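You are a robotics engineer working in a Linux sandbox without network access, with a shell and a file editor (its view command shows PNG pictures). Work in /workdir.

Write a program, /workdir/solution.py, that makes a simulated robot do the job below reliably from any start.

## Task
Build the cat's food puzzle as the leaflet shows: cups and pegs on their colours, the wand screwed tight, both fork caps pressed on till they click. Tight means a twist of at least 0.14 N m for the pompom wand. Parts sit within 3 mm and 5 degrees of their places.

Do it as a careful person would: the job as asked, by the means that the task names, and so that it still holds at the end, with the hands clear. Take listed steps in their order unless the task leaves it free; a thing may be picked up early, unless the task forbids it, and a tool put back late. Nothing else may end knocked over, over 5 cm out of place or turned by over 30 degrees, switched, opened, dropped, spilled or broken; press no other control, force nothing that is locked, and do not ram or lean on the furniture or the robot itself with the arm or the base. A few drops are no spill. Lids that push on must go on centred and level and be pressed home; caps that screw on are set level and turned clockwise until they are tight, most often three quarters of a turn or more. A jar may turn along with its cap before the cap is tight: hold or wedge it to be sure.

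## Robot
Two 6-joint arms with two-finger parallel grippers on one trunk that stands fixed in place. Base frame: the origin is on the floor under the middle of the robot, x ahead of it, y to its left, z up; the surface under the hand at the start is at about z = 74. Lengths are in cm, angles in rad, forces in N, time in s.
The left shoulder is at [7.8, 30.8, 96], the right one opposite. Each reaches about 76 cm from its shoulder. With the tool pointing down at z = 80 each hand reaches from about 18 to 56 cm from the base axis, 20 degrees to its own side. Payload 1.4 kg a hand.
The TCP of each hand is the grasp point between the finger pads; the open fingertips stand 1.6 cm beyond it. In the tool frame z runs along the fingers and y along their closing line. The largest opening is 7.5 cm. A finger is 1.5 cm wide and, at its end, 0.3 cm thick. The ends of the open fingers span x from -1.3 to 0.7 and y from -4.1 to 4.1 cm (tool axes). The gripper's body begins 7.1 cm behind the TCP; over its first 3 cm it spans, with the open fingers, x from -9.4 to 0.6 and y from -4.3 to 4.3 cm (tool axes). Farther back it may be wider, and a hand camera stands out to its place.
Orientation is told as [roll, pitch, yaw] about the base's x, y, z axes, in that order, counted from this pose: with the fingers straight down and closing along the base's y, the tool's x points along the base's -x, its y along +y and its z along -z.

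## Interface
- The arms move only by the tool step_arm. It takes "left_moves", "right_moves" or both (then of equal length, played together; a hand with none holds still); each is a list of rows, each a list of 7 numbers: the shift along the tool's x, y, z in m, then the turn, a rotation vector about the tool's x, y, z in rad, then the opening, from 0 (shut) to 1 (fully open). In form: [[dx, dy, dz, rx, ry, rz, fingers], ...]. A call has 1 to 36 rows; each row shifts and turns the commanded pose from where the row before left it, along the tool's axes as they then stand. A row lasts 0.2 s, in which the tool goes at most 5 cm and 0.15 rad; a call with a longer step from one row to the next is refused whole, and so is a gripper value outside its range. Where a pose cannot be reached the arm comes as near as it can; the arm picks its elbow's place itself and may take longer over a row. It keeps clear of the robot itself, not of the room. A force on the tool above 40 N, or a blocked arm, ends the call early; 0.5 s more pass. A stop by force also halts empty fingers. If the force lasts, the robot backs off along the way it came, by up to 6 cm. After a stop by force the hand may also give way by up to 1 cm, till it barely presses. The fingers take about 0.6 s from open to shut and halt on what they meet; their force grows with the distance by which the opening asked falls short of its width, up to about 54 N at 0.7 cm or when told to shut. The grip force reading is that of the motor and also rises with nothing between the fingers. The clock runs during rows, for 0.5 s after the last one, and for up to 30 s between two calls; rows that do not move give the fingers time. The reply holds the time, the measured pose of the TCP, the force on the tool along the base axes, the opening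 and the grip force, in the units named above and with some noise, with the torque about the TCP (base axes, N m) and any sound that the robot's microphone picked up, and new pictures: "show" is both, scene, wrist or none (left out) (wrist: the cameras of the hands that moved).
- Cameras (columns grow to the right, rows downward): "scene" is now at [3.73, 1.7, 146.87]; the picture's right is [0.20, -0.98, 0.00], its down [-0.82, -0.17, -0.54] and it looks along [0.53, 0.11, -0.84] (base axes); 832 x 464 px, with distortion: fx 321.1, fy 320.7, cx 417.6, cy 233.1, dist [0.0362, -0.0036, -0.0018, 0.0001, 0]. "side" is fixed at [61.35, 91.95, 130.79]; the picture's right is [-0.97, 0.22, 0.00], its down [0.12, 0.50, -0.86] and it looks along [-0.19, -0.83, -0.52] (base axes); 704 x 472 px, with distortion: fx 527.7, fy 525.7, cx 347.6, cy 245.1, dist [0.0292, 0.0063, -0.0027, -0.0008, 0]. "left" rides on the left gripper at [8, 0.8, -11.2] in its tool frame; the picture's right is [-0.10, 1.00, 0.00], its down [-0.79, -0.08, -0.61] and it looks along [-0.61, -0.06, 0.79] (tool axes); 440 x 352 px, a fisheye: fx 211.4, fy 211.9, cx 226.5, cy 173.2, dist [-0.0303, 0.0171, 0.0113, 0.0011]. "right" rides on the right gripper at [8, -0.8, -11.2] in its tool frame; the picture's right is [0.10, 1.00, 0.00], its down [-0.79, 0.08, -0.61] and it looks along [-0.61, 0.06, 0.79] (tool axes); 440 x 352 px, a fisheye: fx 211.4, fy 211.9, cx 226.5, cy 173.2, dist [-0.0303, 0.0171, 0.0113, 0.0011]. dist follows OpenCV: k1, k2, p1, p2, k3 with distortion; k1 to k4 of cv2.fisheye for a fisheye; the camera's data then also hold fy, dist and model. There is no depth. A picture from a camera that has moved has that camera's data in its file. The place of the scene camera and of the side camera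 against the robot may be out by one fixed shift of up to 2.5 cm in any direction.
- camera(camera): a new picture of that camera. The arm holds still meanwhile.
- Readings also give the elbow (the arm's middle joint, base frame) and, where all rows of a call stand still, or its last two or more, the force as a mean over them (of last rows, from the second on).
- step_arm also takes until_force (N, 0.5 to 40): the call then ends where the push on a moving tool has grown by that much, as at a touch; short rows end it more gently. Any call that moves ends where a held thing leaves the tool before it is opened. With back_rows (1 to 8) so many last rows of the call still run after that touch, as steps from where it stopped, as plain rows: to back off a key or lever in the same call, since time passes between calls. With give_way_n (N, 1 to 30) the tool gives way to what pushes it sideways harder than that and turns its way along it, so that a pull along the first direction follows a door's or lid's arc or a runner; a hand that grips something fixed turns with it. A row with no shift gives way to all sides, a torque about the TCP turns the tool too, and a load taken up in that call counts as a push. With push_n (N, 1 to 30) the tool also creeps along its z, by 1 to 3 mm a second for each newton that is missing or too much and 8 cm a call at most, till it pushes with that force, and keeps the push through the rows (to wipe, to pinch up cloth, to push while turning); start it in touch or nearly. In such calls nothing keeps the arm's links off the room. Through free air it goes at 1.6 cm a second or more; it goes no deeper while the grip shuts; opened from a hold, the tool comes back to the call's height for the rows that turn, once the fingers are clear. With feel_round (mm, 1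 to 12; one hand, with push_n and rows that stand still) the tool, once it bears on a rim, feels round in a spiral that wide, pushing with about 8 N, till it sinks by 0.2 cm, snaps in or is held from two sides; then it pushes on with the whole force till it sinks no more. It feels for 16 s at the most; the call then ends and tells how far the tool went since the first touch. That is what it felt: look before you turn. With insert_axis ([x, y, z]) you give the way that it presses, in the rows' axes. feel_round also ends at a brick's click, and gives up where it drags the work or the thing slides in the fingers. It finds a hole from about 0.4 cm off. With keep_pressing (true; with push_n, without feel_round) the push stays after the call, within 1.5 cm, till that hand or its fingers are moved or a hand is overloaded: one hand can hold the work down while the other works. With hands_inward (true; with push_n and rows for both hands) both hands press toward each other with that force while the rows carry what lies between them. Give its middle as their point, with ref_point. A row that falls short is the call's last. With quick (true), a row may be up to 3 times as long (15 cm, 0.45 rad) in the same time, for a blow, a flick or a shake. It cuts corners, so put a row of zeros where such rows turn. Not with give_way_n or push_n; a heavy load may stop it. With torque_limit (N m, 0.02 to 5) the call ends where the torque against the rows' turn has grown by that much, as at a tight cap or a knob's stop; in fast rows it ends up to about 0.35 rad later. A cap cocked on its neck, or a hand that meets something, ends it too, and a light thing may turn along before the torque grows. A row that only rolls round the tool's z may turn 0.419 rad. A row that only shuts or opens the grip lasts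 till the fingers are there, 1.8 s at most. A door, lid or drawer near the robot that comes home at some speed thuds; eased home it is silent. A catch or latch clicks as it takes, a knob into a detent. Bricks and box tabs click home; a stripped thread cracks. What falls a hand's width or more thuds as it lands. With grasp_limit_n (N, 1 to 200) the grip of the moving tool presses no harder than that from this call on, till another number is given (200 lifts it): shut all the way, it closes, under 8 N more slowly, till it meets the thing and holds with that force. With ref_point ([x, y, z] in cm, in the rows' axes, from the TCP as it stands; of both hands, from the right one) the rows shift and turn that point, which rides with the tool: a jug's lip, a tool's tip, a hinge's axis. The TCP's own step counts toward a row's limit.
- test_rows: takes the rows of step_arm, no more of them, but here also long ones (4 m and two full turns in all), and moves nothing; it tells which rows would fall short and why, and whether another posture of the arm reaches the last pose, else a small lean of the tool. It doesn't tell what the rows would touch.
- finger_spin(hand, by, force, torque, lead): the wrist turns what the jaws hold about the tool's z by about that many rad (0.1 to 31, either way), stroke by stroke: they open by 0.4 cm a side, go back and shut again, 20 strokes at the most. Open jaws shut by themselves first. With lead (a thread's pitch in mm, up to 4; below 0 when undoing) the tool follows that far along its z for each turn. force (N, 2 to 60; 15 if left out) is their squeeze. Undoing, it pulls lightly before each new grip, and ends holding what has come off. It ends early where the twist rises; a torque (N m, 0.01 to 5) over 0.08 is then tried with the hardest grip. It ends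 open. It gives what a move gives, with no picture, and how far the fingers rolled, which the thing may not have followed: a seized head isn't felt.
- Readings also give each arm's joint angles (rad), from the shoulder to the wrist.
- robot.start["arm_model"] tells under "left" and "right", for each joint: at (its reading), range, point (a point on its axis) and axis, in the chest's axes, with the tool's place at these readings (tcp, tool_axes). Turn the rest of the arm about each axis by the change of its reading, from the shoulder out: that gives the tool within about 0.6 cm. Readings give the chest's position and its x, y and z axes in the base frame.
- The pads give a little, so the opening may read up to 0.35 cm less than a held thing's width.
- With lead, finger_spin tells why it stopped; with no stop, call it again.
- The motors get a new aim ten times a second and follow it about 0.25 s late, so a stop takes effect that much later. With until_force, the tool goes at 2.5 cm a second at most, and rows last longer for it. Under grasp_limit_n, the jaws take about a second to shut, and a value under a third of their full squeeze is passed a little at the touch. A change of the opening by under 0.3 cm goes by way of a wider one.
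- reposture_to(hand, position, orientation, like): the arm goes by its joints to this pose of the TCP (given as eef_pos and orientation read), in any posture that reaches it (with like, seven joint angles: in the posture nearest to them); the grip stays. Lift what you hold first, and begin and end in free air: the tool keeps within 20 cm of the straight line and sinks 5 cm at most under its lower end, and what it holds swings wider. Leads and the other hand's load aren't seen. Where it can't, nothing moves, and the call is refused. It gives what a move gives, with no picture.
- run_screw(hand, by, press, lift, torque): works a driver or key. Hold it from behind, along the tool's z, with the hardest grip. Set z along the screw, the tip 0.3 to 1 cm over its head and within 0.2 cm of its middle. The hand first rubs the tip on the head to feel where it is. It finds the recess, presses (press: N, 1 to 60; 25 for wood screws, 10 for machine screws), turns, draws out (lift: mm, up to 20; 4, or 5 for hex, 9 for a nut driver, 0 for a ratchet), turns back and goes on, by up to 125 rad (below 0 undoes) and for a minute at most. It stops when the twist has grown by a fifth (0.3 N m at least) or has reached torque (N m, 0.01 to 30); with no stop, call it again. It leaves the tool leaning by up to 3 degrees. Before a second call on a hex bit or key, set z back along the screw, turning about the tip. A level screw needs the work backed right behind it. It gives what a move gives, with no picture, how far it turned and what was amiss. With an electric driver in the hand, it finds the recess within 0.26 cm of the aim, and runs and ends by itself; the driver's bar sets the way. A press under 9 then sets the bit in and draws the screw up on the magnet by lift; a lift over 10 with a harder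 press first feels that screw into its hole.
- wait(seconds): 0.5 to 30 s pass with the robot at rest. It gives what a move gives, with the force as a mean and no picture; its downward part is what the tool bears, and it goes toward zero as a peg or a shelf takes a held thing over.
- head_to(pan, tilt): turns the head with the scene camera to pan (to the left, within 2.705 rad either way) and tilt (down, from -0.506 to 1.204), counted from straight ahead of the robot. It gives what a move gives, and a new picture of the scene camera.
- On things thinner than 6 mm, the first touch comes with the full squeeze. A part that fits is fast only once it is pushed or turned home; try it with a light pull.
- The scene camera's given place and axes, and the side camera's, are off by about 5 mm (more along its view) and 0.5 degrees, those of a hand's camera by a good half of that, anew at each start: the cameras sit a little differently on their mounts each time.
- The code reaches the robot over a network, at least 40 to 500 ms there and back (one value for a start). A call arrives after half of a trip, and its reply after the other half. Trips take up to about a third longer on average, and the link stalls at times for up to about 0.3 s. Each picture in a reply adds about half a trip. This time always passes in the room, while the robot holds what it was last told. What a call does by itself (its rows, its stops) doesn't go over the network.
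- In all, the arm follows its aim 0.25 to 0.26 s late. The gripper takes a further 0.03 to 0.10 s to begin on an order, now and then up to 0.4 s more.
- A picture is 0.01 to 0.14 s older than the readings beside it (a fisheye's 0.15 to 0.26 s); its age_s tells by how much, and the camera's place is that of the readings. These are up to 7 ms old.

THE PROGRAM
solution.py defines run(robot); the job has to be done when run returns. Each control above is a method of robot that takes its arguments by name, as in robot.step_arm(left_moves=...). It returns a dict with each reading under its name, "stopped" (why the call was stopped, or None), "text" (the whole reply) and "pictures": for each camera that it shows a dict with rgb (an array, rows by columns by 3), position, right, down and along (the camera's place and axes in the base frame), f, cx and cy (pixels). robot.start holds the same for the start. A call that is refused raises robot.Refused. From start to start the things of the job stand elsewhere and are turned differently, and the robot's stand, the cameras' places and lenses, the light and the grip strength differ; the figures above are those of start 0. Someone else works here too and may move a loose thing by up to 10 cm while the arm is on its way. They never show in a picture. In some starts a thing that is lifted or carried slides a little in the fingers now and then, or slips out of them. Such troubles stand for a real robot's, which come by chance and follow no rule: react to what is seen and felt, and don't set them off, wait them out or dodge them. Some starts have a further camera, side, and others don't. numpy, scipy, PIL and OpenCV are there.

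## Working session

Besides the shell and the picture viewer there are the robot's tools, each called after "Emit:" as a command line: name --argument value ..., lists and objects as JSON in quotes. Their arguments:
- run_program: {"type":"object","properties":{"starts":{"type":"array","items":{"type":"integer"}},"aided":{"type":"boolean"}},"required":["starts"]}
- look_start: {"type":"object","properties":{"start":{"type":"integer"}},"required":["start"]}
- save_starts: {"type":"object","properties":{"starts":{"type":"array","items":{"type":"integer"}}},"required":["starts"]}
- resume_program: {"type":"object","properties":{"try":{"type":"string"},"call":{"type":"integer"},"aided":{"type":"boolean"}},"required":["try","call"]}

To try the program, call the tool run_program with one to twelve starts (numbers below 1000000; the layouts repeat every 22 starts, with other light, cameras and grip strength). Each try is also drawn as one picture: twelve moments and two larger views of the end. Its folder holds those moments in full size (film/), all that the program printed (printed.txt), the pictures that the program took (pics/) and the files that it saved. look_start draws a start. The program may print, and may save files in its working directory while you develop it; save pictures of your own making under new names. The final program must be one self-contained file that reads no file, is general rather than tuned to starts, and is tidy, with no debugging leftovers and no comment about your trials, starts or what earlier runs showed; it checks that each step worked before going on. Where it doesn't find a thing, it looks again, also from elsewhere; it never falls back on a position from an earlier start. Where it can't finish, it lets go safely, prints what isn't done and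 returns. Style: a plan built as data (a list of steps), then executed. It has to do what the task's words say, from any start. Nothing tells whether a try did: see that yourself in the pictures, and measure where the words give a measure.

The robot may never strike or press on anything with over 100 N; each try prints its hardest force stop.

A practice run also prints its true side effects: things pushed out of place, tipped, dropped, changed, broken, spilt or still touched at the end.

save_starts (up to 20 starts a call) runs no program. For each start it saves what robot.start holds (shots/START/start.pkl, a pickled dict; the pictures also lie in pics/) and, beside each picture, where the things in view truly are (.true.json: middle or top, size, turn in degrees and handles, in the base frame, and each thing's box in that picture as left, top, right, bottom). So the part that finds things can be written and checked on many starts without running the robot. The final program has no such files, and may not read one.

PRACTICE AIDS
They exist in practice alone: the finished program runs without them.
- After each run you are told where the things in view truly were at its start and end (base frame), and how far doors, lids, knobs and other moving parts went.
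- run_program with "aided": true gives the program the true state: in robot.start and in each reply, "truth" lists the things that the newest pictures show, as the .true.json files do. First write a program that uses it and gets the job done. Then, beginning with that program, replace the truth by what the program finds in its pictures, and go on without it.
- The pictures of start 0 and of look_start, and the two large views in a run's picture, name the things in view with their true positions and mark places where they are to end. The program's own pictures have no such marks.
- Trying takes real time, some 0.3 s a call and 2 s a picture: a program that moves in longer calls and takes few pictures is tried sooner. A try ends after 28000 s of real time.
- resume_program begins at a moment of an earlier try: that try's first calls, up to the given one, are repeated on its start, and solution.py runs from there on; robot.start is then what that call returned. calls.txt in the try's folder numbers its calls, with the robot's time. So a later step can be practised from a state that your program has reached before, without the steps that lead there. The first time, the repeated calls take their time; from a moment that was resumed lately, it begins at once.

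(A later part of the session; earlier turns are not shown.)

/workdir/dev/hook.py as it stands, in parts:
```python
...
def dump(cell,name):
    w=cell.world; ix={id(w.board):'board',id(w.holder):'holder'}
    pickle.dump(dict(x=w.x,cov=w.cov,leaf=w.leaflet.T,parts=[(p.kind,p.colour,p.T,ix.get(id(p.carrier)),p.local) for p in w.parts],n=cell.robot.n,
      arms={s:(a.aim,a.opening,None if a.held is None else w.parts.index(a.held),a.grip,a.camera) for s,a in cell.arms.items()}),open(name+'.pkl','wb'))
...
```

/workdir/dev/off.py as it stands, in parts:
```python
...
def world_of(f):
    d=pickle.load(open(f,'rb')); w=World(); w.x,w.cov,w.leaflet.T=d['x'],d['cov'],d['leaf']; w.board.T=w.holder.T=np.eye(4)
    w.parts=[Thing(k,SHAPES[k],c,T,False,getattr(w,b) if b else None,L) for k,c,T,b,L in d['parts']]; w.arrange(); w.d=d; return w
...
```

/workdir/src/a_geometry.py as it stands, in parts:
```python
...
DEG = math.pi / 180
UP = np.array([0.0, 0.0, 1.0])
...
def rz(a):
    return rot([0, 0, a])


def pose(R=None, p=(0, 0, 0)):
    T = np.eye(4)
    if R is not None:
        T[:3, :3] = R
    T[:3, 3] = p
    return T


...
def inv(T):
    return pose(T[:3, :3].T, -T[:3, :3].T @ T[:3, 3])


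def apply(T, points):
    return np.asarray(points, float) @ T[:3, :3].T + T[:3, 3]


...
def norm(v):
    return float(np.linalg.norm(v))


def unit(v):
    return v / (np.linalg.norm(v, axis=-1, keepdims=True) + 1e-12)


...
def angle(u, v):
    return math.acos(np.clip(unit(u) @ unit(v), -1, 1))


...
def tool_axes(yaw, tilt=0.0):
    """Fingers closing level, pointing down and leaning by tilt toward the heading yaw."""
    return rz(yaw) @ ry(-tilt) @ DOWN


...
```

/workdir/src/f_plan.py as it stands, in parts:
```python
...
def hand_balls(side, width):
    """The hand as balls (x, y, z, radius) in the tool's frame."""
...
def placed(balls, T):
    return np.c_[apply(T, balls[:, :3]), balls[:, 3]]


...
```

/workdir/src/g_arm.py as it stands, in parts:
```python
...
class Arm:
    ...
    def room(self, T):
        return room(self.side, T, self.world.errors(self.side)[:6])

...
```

View /workdir/v/a.png

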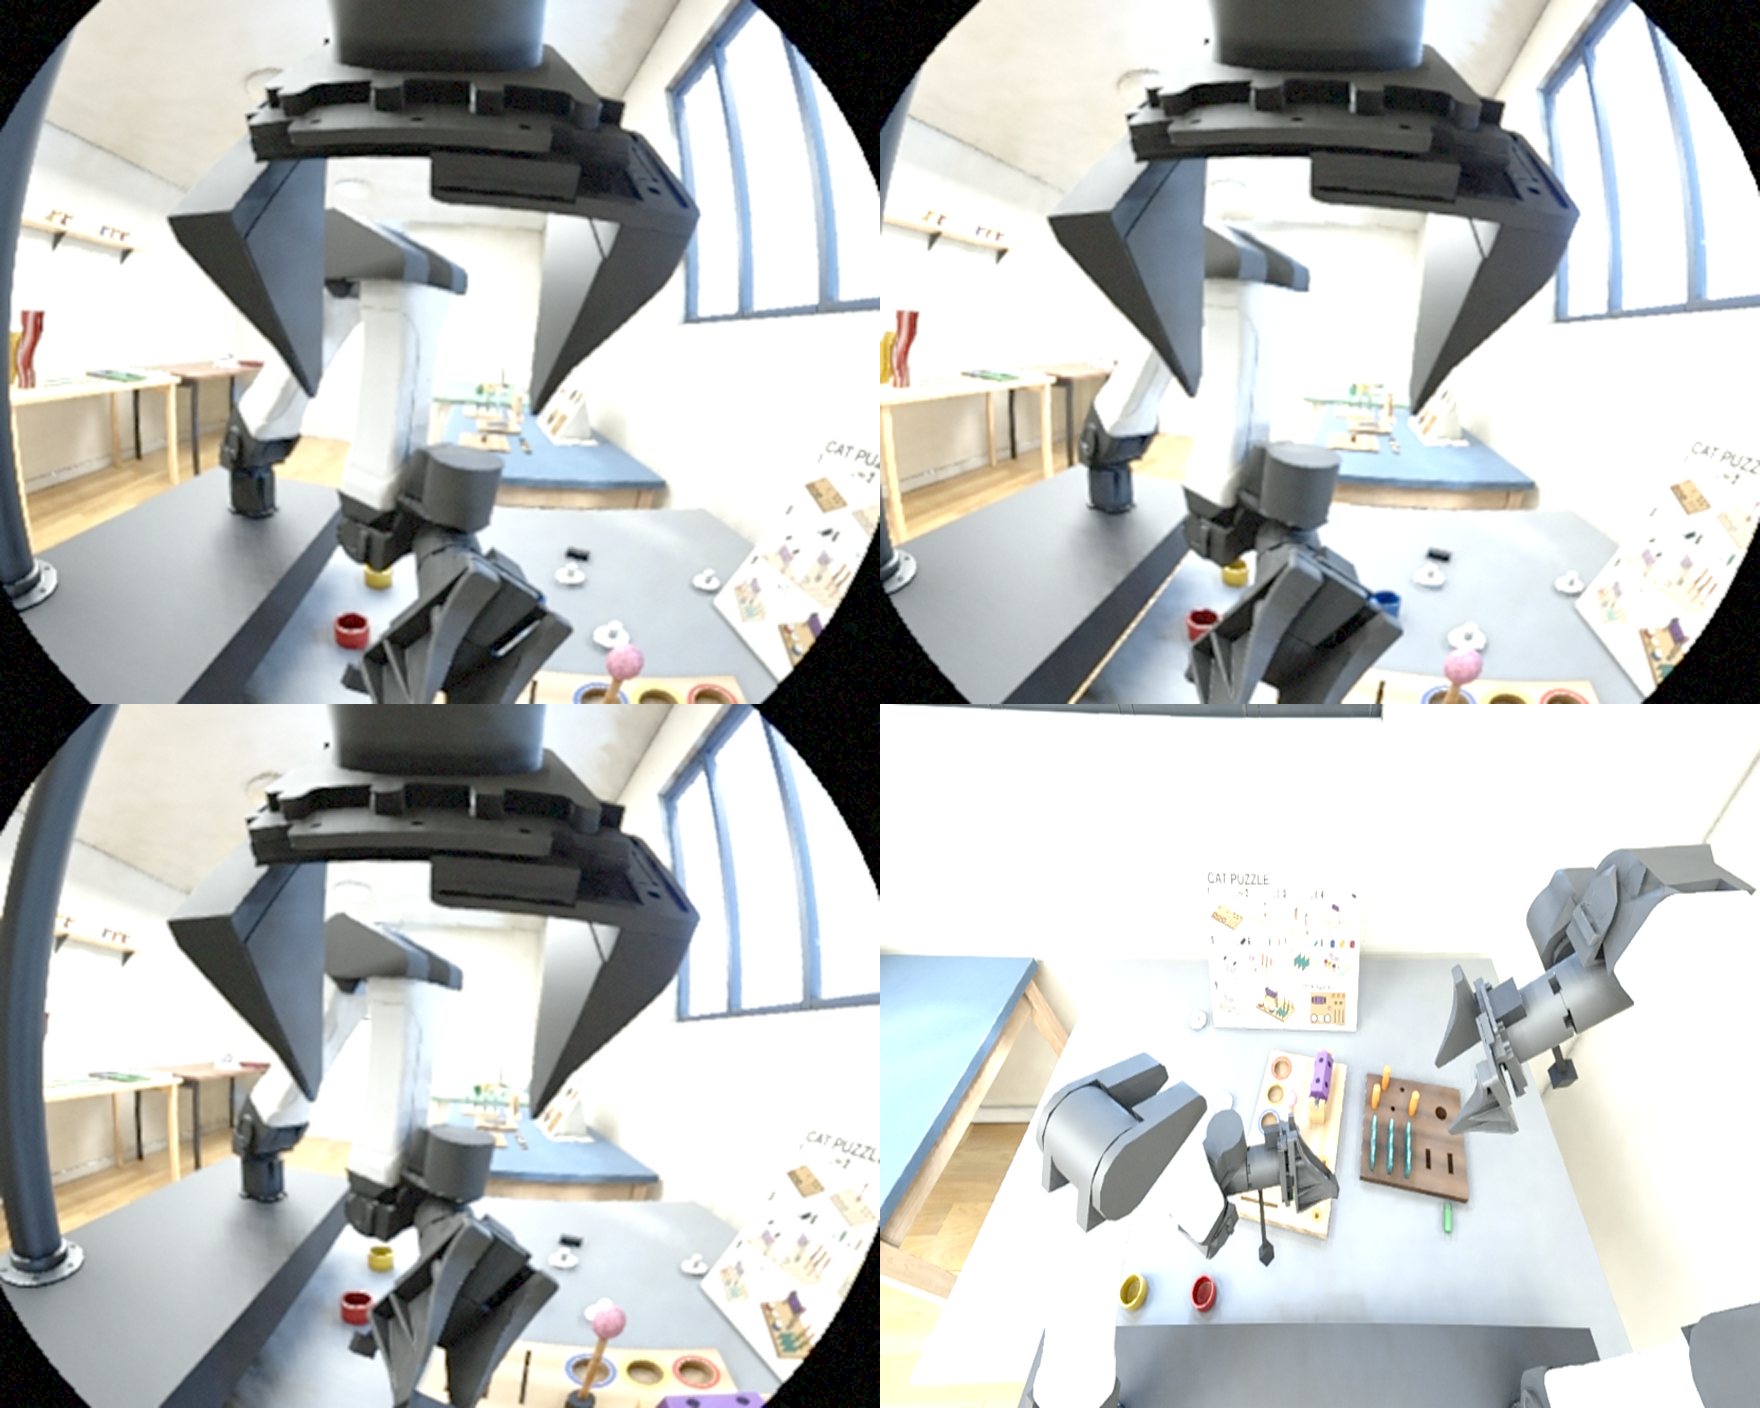

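```bash
cd /workdir && cat > dev/w4.py <<'EOF'
exec(open('/workdir/dev/off.py').read())
W=world_of('runs/013_start9/hover3.pkl'); G=W.d['arms']['left'][3]; cam=W.d['arms']['right'][4]; d=np.random.default_rng(0); best=[]
for i in range(60000):
    L=pose(tool_axes(d.uniform(-100,0)*DEG,d.uniform(60,130)*DEG)@rz(d.uniform(-2,2)),(d.uniform(35,52),d.uniform(-10,10),d.uniform(102,115)))
    if room('left',L,np.zeros(6))<2: continue
    C=L@G; n=-C[:3,2]; eye=C[:3,3]+unit(n+d.normal(size=3)*.25)*d.uniform(9,14)
    R=pose(tool_axes(d.uniform(40,170)*DEG,d.uniform(0,90)*DEG)@rz(d.uniform(-1.5,1.5))); R[:3,3]=eye-R[:3,:3]@cam[:3,3]
    V=R@cam; q=apply(inv(V),C[:3,3]); a=angle(q,UP)
    if a>0.65 or q[1]>0.1*q[2] or room('right',R,np.zeros(6))<2: continue
    A,B=placed(hand_balls('left',4.2),L),placed(hand_balls('right',7.5),R); gap=(np.linalg.norm(A[:,None,:3]-B[:,:3],axis=-1)-A[:,3:]-B[:,3]).min()
    if gap>2.5 and min(A[:,2].min(),B[:,2].min())>93: best.append((norm(q)+angle(eye-C[:3,3],n)*5-3*n[2],L,R,n,gap,a))
best.sort(key=lambda b:b[0]); print(len(best))
for b in best[:3]: print(b[0],b[1][:3,3],b[2][:3,3],b[3:])
print(best[0][1].round(5).tolist()); print(best[0][2].round(5).tolist()); pickle.dump(best[0][1:3],open('dev/lr.pkl','wb'))
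EOF
python3 dev/w4.py
```

```text
39
10.582826665011849 [ 47.85    6.348 111.952] [ 54.862   4.223 112.695] (array([-0.141, -0.989,  0.053]), np.float64(4.295078444476792), 0.5848377416160759)
11.999907429067811 [ 38.49    6.151 107.295] [ 30.915   7.365 103.989] (array([-0.234, -0.971, -0.059]), np.float64(2.7445132144425144), 0.6484112474436345)
12.515979620089176 [ 46.776  -4.95  110.042] [ 43.102  -5.271 115.237] (array([ 0.33 , -0.944,  0.025]), np.float64(2.5834786631359488), 0.5619492609369144)
[[-0.8727, 0.47133, 0.12747, 47.8502], [-0.20154, -0.10995, -0.97329, 6.34811], [-0.44473, -0.87508, 0.19094, 111.95157], [0.0, 0.0, 0.0, 1.0]]
[[-0.95198, -0.05637, 0.30094, 54.86233], [0.29212, 0.12707, 0.9479, 4.22313], [-0.09168, 0.99029, -0.1045, 112.69474], [0.0, 0.0, 0.0, 1.0]]
```

```bash
cd /workdir && ls -la . src dev runs && wc -l src/*
```

```text
.:
total 144
drwxr-xr-x  9 agent agent  4096 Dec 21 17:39 .
drwxr-xr-x 22 root  root   4096 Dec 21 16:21 ..
drwxr-xr-x  2 agent agent  4096 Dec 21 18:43 dev
-rwxr-xr-x  1 agent agent   427 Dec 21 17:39 mk.sh
drwxr-xr-x  2 agent agent  4096 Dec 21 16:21 pics
drwxr-xr-x 27 agent agent  4096 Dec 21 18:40 runs
drwxr-xr-x 28 agent agent  4096 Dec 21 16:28 shots
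-rw-r--r--  1 agent agent 94690 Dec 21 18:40 solution.py
drwxr-xr-x  2 agent agent  4096 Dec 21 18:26 src
drwxr-xr-x  3 agent agent  4096 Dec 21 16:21 start0
-rw-r--r--  1 agent agent   232 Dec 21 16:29 truth.py
drwxr-xr-x  2 agent agent  4096 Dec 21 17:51 v

dev:
total 258040
drwxr-xr-x 2 agent agent      4096 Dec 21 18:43 .
drwxr-xr-x 9 agent agent      4096 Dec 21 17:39 ..
-rw-r--r-- 1 agent agent    134807 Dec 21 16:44 armfit.pkl
-rw-r--r-- 1 agent agent       598 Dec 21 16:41 armfit.py
-rw-r--r-- 1 agent agent      1620 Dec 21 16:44 armfit2.py
-rw-r--r-- 1 agent agent       948 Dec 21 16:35 ba.py
-rw-r--r-- 1 agent agent  49560513 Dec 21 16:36 ba0.pkl
-rw-r--r-- 1 agent agent      1781 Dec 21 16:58 ba2.py
-rw-r--r-- 1 agent agent      9792 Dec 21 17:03 ba3.pkl
-rw-r--r-- 1 agent agent      3644 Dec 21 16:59 ba3.py
-rw-r--r-- 1 agent agent       155 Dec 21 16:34 base.py
-rw-r--r-- 1 agent agent      1516 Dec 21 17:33 base2.py
-rw-r--r-- 1 agent agent      7116 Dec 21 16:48 boardfit.py
-rw-r--r-- 1 agent agent      2546 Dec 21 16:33 cam.py
-rw-r--r-- 1 agent agent       567 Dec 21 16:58 conv.py
-rw-r--r-- 1 agent agent      2753 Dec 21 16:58 dims.py
-rw-r--r-- 1 agent agent      1159 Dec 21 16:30 e1.py
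-rw-r--r-- 1 agent agent      1276 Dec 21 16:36 e2.py
-rw-r--r-- 1 agent agent      1692 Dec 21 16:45 e3.py
-rw-r--r-- 1 agent agent       889 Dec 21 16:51 e4.py
-rw-r--r-- 1 agent agent      1846 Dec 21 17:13 e5.py
-rw-r--r-- 1 agent agent      1492 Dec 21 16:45 explore_lib.py
-rw-r--r-- 1 agent agent      2623 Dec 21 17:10 ff.py
-rw-r--r-- 1 agent agent      2825 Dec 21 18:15 hook.py
-rw-r--r-- 1 agent agent      1843 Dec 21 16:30 kin.py
-rw-r--r-- 1 agent agent      4082 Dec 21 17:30 lay0.pkl
-rw-r--r-- 1 agent agent      4082 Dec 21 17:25 lay1.pkl
-rw-r--r-- 1 agent agent      4082 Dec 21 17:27 lay10.pkl
-rw-r--r-- 1 agent agent      4082 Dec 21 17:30 lay11.pkl
-rw-r--r-- 1 agent agent      4082 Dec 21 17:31 lay12.pkl
-rw-r--r-- 1 agent agent      4082 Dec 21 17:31 lay13.pkl
-rw-r--r-- 1 agent agent      4082 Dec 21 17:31 lay14.pkl
-rw-r--r-- 1 agent agent      4082 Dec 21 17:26 lay15.pkl
-rw-r--r-- 1 agent agent      4082 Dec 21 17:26 lay16.pkl
-rw-r--r-- 1 agent agent      4082 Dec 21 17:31 lay17.pkl
-rw-r--r-- 1 agent agent      4082 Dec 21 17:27 lay18.pkl
-rw-r--r-- 1 agent agent      4082 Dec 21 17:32 lay19.pkl
-rw-r--r-- 1 agent agent      4082 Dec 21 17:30 lay2.pkl
-rw-r--r-- 1 agent agent      4082 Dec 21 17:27 lay20.pkl
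-rw-r--r-- 1 agent agent      4082 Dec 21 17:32 lay21.pkl
-rw-r--r-- 1 agent agent      4082 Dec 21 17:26 lay3.pkl
-rw-r--r-- 1 agent agent      4082 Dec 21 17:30 lay4.pkl
-rw-r--r-- 1 agent agent      4082 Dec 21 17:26 lay5.pkl
-rw-r--r-- 1 agent agent      4082 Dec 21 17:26 lay6.pkl
-rw-r--r-- 1 agent agent      4082 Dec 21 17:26 lay7.pkl
-rw-r--r-- 1 agent agent      4082 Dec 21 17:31 lay8.pkl
-rw-r--r-- 1 agent agent      4082 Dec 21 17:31 lay9.pkl
-rw-r--r-- 1 agent agent       440 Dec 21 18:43 lr.pkl
-rw-r--r-- 1 agent agent       618 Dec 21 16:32 mont.py
-rw-r--r-- 1 agent agent      2956 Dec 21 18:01 off.py
-rw-r--r-- 1 agent agent      2428 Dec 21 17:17 t1.py
-rw-r--r-- 1 agent agent      2038 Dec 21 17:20 t2.py
-rw-r--r-- 1 agent agent      1531 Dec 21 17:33 t3.py
-rw-r--r-- 1 agent agent       749 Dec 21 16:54 tri.py
-rw-r--r-- 1 agent agent  60417386 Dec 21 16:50 v3.pkl
-rw-r--r-- 1 agent agent 130104573 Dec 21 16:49 v5.pkl
-rw-r--r-- 1 agent agent  23740164 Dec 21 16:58 vv.pkl
-rw-r--r-- 1 agent agent      1070 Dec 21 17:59 w1.py
-rw-r--r-- 1 agent agent      1484 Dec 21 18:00 w2.py
-rw-r--r-- 1 agent agent       929 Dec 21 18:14 w3.py
-rw-r--r-- 1 agent agent      1210 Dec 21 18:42 w4.py
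-rw-r--r-- 1 agent agent      1250 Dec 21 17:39 x1.py
-rw-r--r-- 1 agent agent      1946 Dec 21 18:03 x2.py
-rw-r--r-- 1 agent agent      1597 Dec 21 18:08 x3.py
-rw-r--r-- 1 agent agent      1752 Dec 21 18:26 x4.py
-rw-r--r-- 1 agent agent      1388 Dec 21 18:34 x5.py
-rw-r--r-- 1 agent agent       888 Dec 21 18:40 x6.py
-rw-r--r-- 1 agent agent      3551 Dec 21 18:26 x_lib.py

runs:
total 108
drwxr-xr-x 27 agent agent 4096 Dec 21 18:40 .
drwxr-xr-x  9 agent agent 4096 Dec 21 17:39 ..
drwxr-xr-x  4 agent agent 4096 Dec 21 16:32 003_start0
drwxr-xr-x  4 agent agent 4096 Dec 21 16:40 004_start10
drwxr-xr-x  4 agent agent 4096 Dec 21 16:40 004_start22
drwxr-xr-x  4 agent agent 4096 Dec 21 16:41 004_start44
drwxr-xr-x  4 agent agent 4096 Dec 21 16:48 005_start22
drwxr-xr-x  4 agent agent 4096 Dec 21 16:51 006_start14
drwxr-xr-x  4 agent agent 4096 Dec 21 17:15 007_start0
drwxr-xr-x  4 agent agent 4096 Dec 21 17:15 007_start1
drwxr-xr-x  4 agent agent 4096 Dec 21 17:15 007_start10
drwxr-xr-x  4 agent agent 4096 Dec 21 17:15 007_start2
drwxr-xr-x  4 agent agent 4096 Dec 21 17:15 007_start3
drwxr-xr-x  4 agent agent 4096 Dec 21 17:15 007_start4
drwxr-xr-x  4 agent agent 4096 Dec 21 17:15 007_start5
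drwxr-xr-x  4 agent agent 4096 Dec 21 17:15 007_start6
drwxr-xr-x  4 agent agent 4096 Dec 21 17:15 007_start7
drwxr-xr-x  4 agent agent 4096 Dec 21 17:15 007_start8
drwxr-xr-x  4 agent agent 4096 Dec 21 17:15 007_start9
drwxr-xr-x  4 agent agent 4096 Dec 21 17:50 008_start9
drwxr-xr-x  4 agent agent 4096 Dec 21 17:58 009_start9
drwxr-xr-x  4 agent agent 4096 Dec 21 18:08 010_start9
drwxr-xr-x  4 agent agent 4096 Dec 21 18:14 011_start9
drwxr-xr-x  4 agent agent 4096 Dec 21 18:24 012_start9
drwxr-xr-x  4 agent agent 4096 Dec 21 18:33 013_start9
drwxr-xr-x  4 agent agent 4096 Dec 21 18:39 014_start9
drwxr-xr-x  4 agent agent 4096 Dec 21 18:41 015_start9

src:
total 80
drwxr-xr-x 2 agent agent  4096 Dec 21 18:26 .
drwxr-xr-x 9 agent agent  4096 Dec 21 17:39 ..
-rw-r--r-- 1 agent agent  4969 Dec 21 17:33 a_geometry.py
-rw-r--r-- 1 agent agent  9174 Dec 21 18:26 b_shapes.py
-rw-r--r-- 1 agent agent 11869 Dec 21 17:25 c_vision.py
-rw-r--r-- 1 agent agent  4980 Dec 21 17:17 d_world.py
-rw-r--r-- 1 agent agent  6188 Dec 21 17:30 e_find.py
-rw-r--r-- 1 agent agent 10500 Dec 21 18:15 f_plan.py
-rw-r--r-- 1 agent agent  6651 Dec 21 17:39 g_arm.py
-rw-r--r-- 1 agent agent  3178 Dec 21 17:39 h_cell.py
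  170 src/a_geometry.py
  192 src/b_shapes.py
  230 src/c_vision.py
  112 src/d_world.py
  115 src/e_find.py
  216 src/f_plan.py
  130 src/g_arm.py
   67 src/h_cell.py
 1232 total
```

```bash
cd /workdir && cat src/a_geometry.py src/b_shapes.py
```

```text
"""Builds the cat's food puzzle with two arms, a head camera and two hand cameras.

Lengths are in cm and angles in rad. A pose is a 4 x 4 matrix in the base frame.
"""
import functools
import itertools
import math
from dataclasses import dataclass, field

import cv2
import numpy as np
from scipy.linalg import block_diag
from scipy.ndimage import gaussian_filter1d
from scipy.spatial import ConvexHull
from scipy.spatial.transform import Rotation

# ----------------------------------------------------------------------------- geometry

DEG = math.pi / 180
UP = np.array([0.0, 0.0, 1.0])
DOWN = np.diag([-1.0, 1.0, -1.0])


def rot(v):
    return cv2.Rodrigues(np.asarray(v, float))[0]


def rotvec(R):
    return Rotation.from_matrix(R).as_rotvec()


def rx(a):
    return rot([a, 0, 0])


def ry(a):
    return rot([0, a, 0])


def rz(a):
    return rot([0, 0, a])


def pose(R=None, p=(0, 0, 0)):
    T = np.eye(4)
    if R is not None:
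        T[:3, :3] = R
    T[:3, 3] = p
    return T


def at(x, y, z, yaw=0.0):
    return pose(rz(yaw), (x, y, z))


def inv(T):
    return pose(T[:3, :3].T, -T[:3, :3].T @ T[:3, 3])


def apply(T, points):
    return np.asarray(points, float) @ T[:3, :3].T + T[:3, 3]


def shifted(T, d):
    return pose(T[:3, :3], T[:3, 3] + d)


def raised(T, h):
    return shifted(T, h * UP)


def nudged(T, twist):
    """T turned about its own origin by twist[:3] and shifted by twist[3:], both in base axes."""
    return pose(rot(twist[:3]) @ T[:3, :3], T[:3, 3] + twist[3:])


def between(A, B):
    """The twist that nudges A to B."""
    return np.r_[rotvec(B[:3, :3] @ A[:3, :3].T), B[:3, 3] - A[:3, 3]]


def turned(T, v, about):
    R = rot(v)
    return pose(R @ T[:3, :3], about + R @ (T[:3, 3] - about))


def norm(v):
    return float(np.linalg.norm(v))


def unit(v):
    return v / (np.linalg.norm(v, axis=-1, keepdims=True) + 1e-12)


def wrap(a):
    return (a + math.pi) % (2 * math.pi) - math.pi


def heading(T):
    return math.atan2(T[1, 0], T[0, 0])


def angle(u, v):
    return math.acos(np.clip(unit(u) @ unit(v), -1, 1))


def aligning(u, v):
    """The rotation vector that takes direction u to v."""
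    return unit(np.cross(u, v)) * angle(u, v)


def tool_axes(yaw, tilt=0.0):
    """Fingers closing level, pointing down and leaning by tilt toward the heading yaw."""
    return rz(yaw) @ ry(-tilt) @ DOWN


# ----------------------------------------------------------------------------- kinematics

SIDE = {"left": 1.0, "right": -1.0}
JOINT_RANGE = np.array([[-2.58, 3.01], [-1.53, 2.05], [0.035, 3.05], [-1.535, 1.535], [0.035, 3.1], [-2.059, 2.059]])
UPPER_ARM, FOREARM, FOREARM_BEND = 26.4, math.hypot(24.5, 6.0), math.atan2(6.0, 24.5)
FLANGE = np.array([[0, 0, 1], [0, 1, 0], [-1, 0, 0.0]])


def arm_base(side):
    return np.array([6.0, 30.0 * SIDE[side], 96.0])


def forward(side, q):
    """The tool's pose at these joint angles, and the places of the elbow and the wrist."""
    s = SIDE[side]
    R = rz(-s * q[0])
    elbow = arm_base(side) + R @ [2, 0, 0] + R @ ry(q[1]) @ [0, 0, UPPER_ARM]
    R = R @ ry(q[1] + q[2] - math.pi / 2)
    wrist = elbow + R @ [24.5, 0, 6.0]
    R = R @ ry(q[3])
    hand = wrist + R @ [7.4, 0, 0]
    R = R @ rz(s * (q[4] - math.pi / 2)) @ rx(-s * q[5])
    return pose(R @ FLANGE, hand + R @ [16.63, 0, -4.4]), elbow, wrist


def joints(side, T):
    """Joint angles for one tool pose or a stack of them, and the reach to spare in cm."""
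    s = SIDE[side]
    y, z = T[..., :3, 1], T[..., :3, 2]
    w = T[..., :3, 3] - 4.4 * T[..., :3, 0] - 16.63 * z - arm_base(side)
    swing = np.arctan2(w[..., 1], w[..., 0])
    c, n = np.cos(swing), np.sin(swing)
    aside = np.arcsin(np.clip(c * z[..., 1] - n * z[..., 0], -1, 1))
    pitch = np.arctan2(-z[..., 2], c * z[..., 0] + n * z[..., 1])
    out = np.hypot(w[..., 0], w[..., 1]) - 2 - 7.4 * np.cos(pitch)
    high = w[..., 2] + 7.4 * np.sin(pitch)
    span = np.hypot(out, high)
    bend = np.arccos(np.clip((span**2 - UPPER_ARM**2 - FOREARM**2) / (2 * UPPER_ARM * FOREARM), -1, 1))
    shoulder = np.arctan2(out, high) - np.arctan2(FOREARM * np.sin(bend), UPPER_ARM + FOREARM * np.cos(bend))
    elbow = bend + FOREARM_BEND
    y_out, y_side = c * y[..., 0] + n * y[..., 1], c * y[..., 1] - n * y[..., 0]
    y_along = np.cos(pitch) * y_out - np.sin(pitch) * y[..., 2]
    roll = np.arctan2(np.sin(pitch) * y_out + np.cos(pitch) * y[..., 2], np.cos(aside) * y_side - np.sin(aside) * y_along)
    q = np.stack([-s * swing, shoulder, elbow, pitch - shoulder - elbow + math.pi / 2, math.pi / 2 + s * aside, -s * roll], -1)
    return q, UPPER_ARM + FOREARM - span


def room(side, T, offsets):
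    """How far inside the arm's range a pose lies, in cm; a joint's degree counts as a quarter of a cm."""
    q, spare = joints(side, T)
    inside = np.minimum(q - np.maximum(offsets, 0) - JOINT_RANGE[:, 0], JOINT_RANGE[:, 1] - q + np.minimum(offsets, 0)).min(-1)
    return np.minimum(spare, inside / DEG / 4)


# ----------------------------------------------------------------------------- shapes

TABLE = 74.0
COLOURS = {
    "table": (150, 151, 156), "wood": (225, 197, 148), "edge": (150, 115, 70), "hole": (75, 48, 22), "dark": (88, 62, 48),
    "pit": (22, 14, 10), "fork": (195, 148, 88), "black": (36, 36, 40), "white": (232, 232, 232), "steel": (175, 185, 200),
    "pink": (190, 112, 145), "purple": (100, 60, 132), "teal": (35, 105, 105), "orange": (215, 115, 35),
    "green": (68, 124, 70), "red": (175, 35, 28), "yellow": (190, 150, 35), "blue": (28, 70, 140),
    "red ring": (215, 75, 60), "yellow ring": (230, 208, 80), "blue ring": (68, 115, 175),
    "orange ring": (230, 152, 75), "green ring": (88, 148, 80), "robot": (52, 52, 54), "paper": (232, 228, 218),
}


class Solid:
    """A convex piece: the planes of its faces, and points along its edges with the two faces that meet there."""

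    def __init__(self, corners, colour=None, ball=False, spacing=0.2):
        self.corners, self.colour, self.ball = np.asarray(corners, float), colour, ball
        hull = ConvexHull(self.corners)
        self.planes, face = np.unique(np.round(hull.equations, 5) + 0.0, axis=0, return_inverse=True)
        face = face.ravel()
        self.middle = (self.corners.min(0) + self.corners.max(0)) / 2
        self.radius = np.linalg.norm(self.corners - self.middle, axis=1).max()
        points, tangents, faces = [], [], []
        for i, (simplex, neighbours) in enumerate(zip(hull.simplices, hull.neighbors)):
            for k, j in enumerate(neighbours):
                if j > i and self.planes[face[i], :3] @ self.planes[face[j], :3] < 0.9999:
                    a, b = self.corners[np.delete(simplex, k)]
                    n = max(1, round(norm(b - a) / spacing))
                    points.append(a + (b - a) * (np.arange(n)[:, None] + 0.5) / n)
                    tangents += [unit(b - a)] * n
                    faces += [(face[i], face[j])] * n
        self.points, self.tangents, self.faces = np.concatenate(points), np.array(tangents), np.array(faces)

    def silhouette(self, eye):
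        if self.ball:
            d = eye - self.middle
            u = unit(np.cross(d, [0.3, 0.5, 0.8]))
            ring = circle(1, 48) @ [u, np.cross(unit(d), u)]
            lean = min(self.radius / norm(d), 0.9)
            return self.middle + self.radius * (ring * math.sqrt(1 - lean**2) + unit(d) * lean), np.cross(unit(d), ring), ring
        front = (self.planes[:, :3] @ eye + self.planes[:, 3] > 0)[self.faces]
        rim = front[:, 0] != front[:, 1]
        return self.points[rim], self.tangents[rim], self.planes[self.faces[rim], :3].sum(1)

    def distance(self, points):
        return (points @ self.planes[:, :3].T + self.planes[:, 3]).max(-1)


def circle(r, n=32):
    a = np.arange(n) * 2 * math.pi / n
    return r * np.c_[np.cos(a), np.sin(a)]


def box(x, y, z, colour=None, spacing=0.2):
    """A box; each side is given by its two ends or by half its length."""
    return Solid(list(itertools.product(*[s if np.ndim(s) else (-s, s) for s in (x, y, z)])), colour, spacing=spacing)


def lathe(profile, colour=None, n=32, T=np.eye(4)):
    return Solid(apply(T, [(*p, z) for r, z in profile for p in circle(r, n)]), colour)


def slab(profile, half, colour=None):
    return Solid([(x, y, z) for y, z in profile for x in (-half, half)], colour)


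def ball(r, z, colour):
    corners = [(*p, z + r * math.sin(a)) for a in np.linspace(-1.4, 1.4, 9) for p in circle(r * math.cos(a), 12)]
    return Solid(corners, colour, ball=True)


def marking(corners, z, inside, outside, spacing=0.25):
    """A level, anticlockwise outline with a known colour on either side."""
    rows = []
    for a, b in zip(corners, np.roll(corners, -1, 0)):
        n, t = max(1, round(norm(b - a) / spacing)), unit(b - a)
        rows += [(*(a + (b - a) * (i + 0.5) / n), z, *t, 0, t[1], -t[0], 0, *COLOURS[inside], *COLOURS[outside]) for i in range(n)]
    return np.array(rows)


def disc(x, y, r):
    n = max(12, round(r * 24))
    return circle(r / math.cos(math.pi / n), n) + (x, y)


def oblong(x, y, dx, dy):
    return np.array([(x - dx, y - dy), (x + dx, y - dy), (x + dx, y + dy), (x - dx, y + dy)])


class Shape:
    """Convex solids and markings that make up a thing."""

    def __init__(self, solids, markings=()):
        self.solids = solids
        self.markings = np.concatenate(markings) if len(markings) else np.zeros((0, 15))
        self.corners = np.concatenate([s.corners for s in solids])
        self.middle = (self.corners.min(0) + self.corners.max(0)) / 2
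        self.radius = np.linalg.norm(self.corners - self.middle, axis=1).max()

    def edges(self, eye):
        parts = [np.c_[np.hstack(rim), np.zeros((len(rim[0]), 3))] for rim in (s.silhouette(eye) for s in self.solids)]
        m = self.markings[self.markings[:, 2] < eye[2]]
        rows = np.concatenate(parts + [np.c_[m[:, :9], tone(m[:, 9:12]) - tone(m[:, 12:])]])
        return rows[:, :3], rows[:, 3:6], rows[:, 6:9], rows[:, 9:]

    def distance(self, points):
        return np.min([s.distance(points) for s in self.solids], 0)


@dataclass(eq=False)
class Thing:
    """Something in the room. A vague thing only hides and hinders: its shape is a rough one.

    A thing with a carrier (the board or the holder) stands at the pose local on it and moves with it."""
    kind: str
    shape: Shape
    colour: str
    T: np.ndarray = None
    vague: bool = False
    carrier: object = None
    local: np.ndarray = None

    @property
    def middle(self):
        return apply(self.T, self.shape.middle)

    def put(self, T, carrier=None):
        self.T, self.carrier, self.local = T, carrier, None if carrier is None else inv(carrier.T) @ T


BOARD_TOP, HOLDER_TOP = 2.4, 1.6
STUD = (1.6, 0.2)
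FORK_SLOTS = [(-13.6, 5.0), (-2.6, 5.0)]
FENCE_SLOTS = [(6.6, -4.8), (10.2, -4.8), (13.8, -4.8)]
PEG_HOLES = {"green": [(7.0, 3.6), (11.4, 3.6)], "orange": [(4.8, 8.0), (9.2, 8.0), (13.6, 8.0)]}
CUP_WELLS = {"red": (-12.2, -6.6), "yellow": (-6.2, -6.6), "blue": (-0.2, -6.6)}
HOLDER_PLACES = {
    "fence": [at(u, -5, 0.4) for u in (-9.5, -5.5, -1.5)],
    "fork": [at(u, -5, 0.4) for u in (3.5, 8.5)],
    "tall peg": [at(u, v, 0.5) for u, v in ((-9.5, 3.5), (-0.3, 3.5), (-7.2, 8), (-4.9, 3.5), (-2.6, 8))],
    "wand": [at(7, 4.4, 0.4)],
}


def board_shape():
    marks = [marking(disc(*p, 2.8), BOARD_TOP, colour + " ring", "wood") for colour, p in CUP_WELLS.items()]
    marks += [marking(oblong(*p, 0.51, 1.81), BOARD_TOP, "hole", "wood") for p in FORK_SLOTS]
    marks += [marking(oblong(*p, 0.32, 4.22), BOARD_TOP, "hole", "wood", 0.4) for p in FENCE_SLOTS]
    for colour, holes in PEG_HOLES.items():
        marks += [marking(disc(*p, r), BOARD_TOP, inside, "wood") for p in holes for r, inside in ((1.2, colour + " ring"), (0.46, "hole"))]
    return Shape([box(16, 10.5, (0, BOARD_TOP), spacing=0.5)], marks)


def peg_shape(height):
    return Shape([lathe([(0.45, 0), (0.45, 1.1)], n=24), lathe([(0.8, 1.1), (0.8, height - 0.4), (0.45, height)])])


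def finger_shape(s):
    cuts = [(1.4, -0.42, 0.25), (0.8, -1.0, 0.41), (-0.5, -2.06, 0.56), (-2.5, -3.1, 1.23), (-4.4, -5.8, 2.08)]
    rings = [[(x, s * y, z) for x in (back, 0.6) for y in (0, thick)] for z, back, thick in cuts]
    return Shape([Solid(a + b) for a, b in zip(rings, rings[1:])])


LEVEL_AXIS = pose(ry(math.pi / 2) @ rz(math.pi / 6))
SHAPES = {
    "board": board_shape(),
    "holder": Shape([box(12, 10.5, (0, HOLDER_TOP), spacing=0.4)],
                    [marking(disc(*T[:2, 3], 0.5), HOLDER_TOP, "pit", "dark") for T in HOLDER_PLACES["tall peg"][3:]]),
    "leaflet": Shape([Solid([(x, y, z) for y in (-21, 21) for x, z in ((0, 0), (15, 26), (19, 0))], spacing=0.7)]),
    "wand": Shape([lathe([(1.32, 0), (1.32, 2.35), (1.17, 2.5)], "black"), lathe([(0.41, 2.5), (0.41, 10.3)], n=24), ball(1.36, 11.5, "pink")]),
    "fork": Shape([box(0.5, 1.8, (0, 5.55))]
                  + [slab([(s * 1.8, 5), (s * 1.8, 7.4), (s * 0.85, 7.4), (s * 0.45, 7), (s * 0.45, 5)], 0.5) for s in (-1, 1)]),
    "drum": Shape([lathe([(2.45, -4.2), (2.45, 4.2)], n=6, T=LEVEL_AXIS), lathe([(0.4, -6.25), (0.4, 6.25)], "steel", 16, LEVEL_AXIS)]),
    "cap": Shape([box(0.8, 2.1, (0, 1.4))]),
    "short peg": peg_shape(4.5),
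    "tall peg": peg_shape(6.8),
    "fence": Shape([box(0.3, 4.2, (0, 3.7))]
                   + [slab([(max(y - 1.4, -4.2), 3.7), (min(y + 1.4, 4.2), 3.7), (y, 4.4)], 0.3) for y in (-4.2, -1.4, 1.4, 4.2)]),
    "cup": Shape([lathe([(1.95, 0), (2.05, 3.0)], n=48)]),
    "lid": Shape([lathe([(1.75, 0), (1.75, 0.75)]), lathe([(2.25, 0.75), (2.25, 1.0)], n=48),
                  lathe([(0.6, 1.0), (0.6, 2.4)], n=24), lathe([(0.75, 2.4), (0.75, 3.0)], n=24)]),
}
FINGERS = {s: finger_shape(s) for s in (-1, 1)}
PALM = Shape([box((-9.4, 0.7), 7.2, (-9.5, -4.3)), box((-7.3, -1.5), 2.9, (-20, -9))])


def gripper(tool, width, vague=True):
    """The fingers and the palm, as things that show in the hand's own camera."""
    return [Thing("finger", FINGERS[s], "robot", tool @ at(0, s * width / 2, 0), vague) for s in (-1, 1)] + [Thing("palm", PALM, "robot", tool, True)]
```

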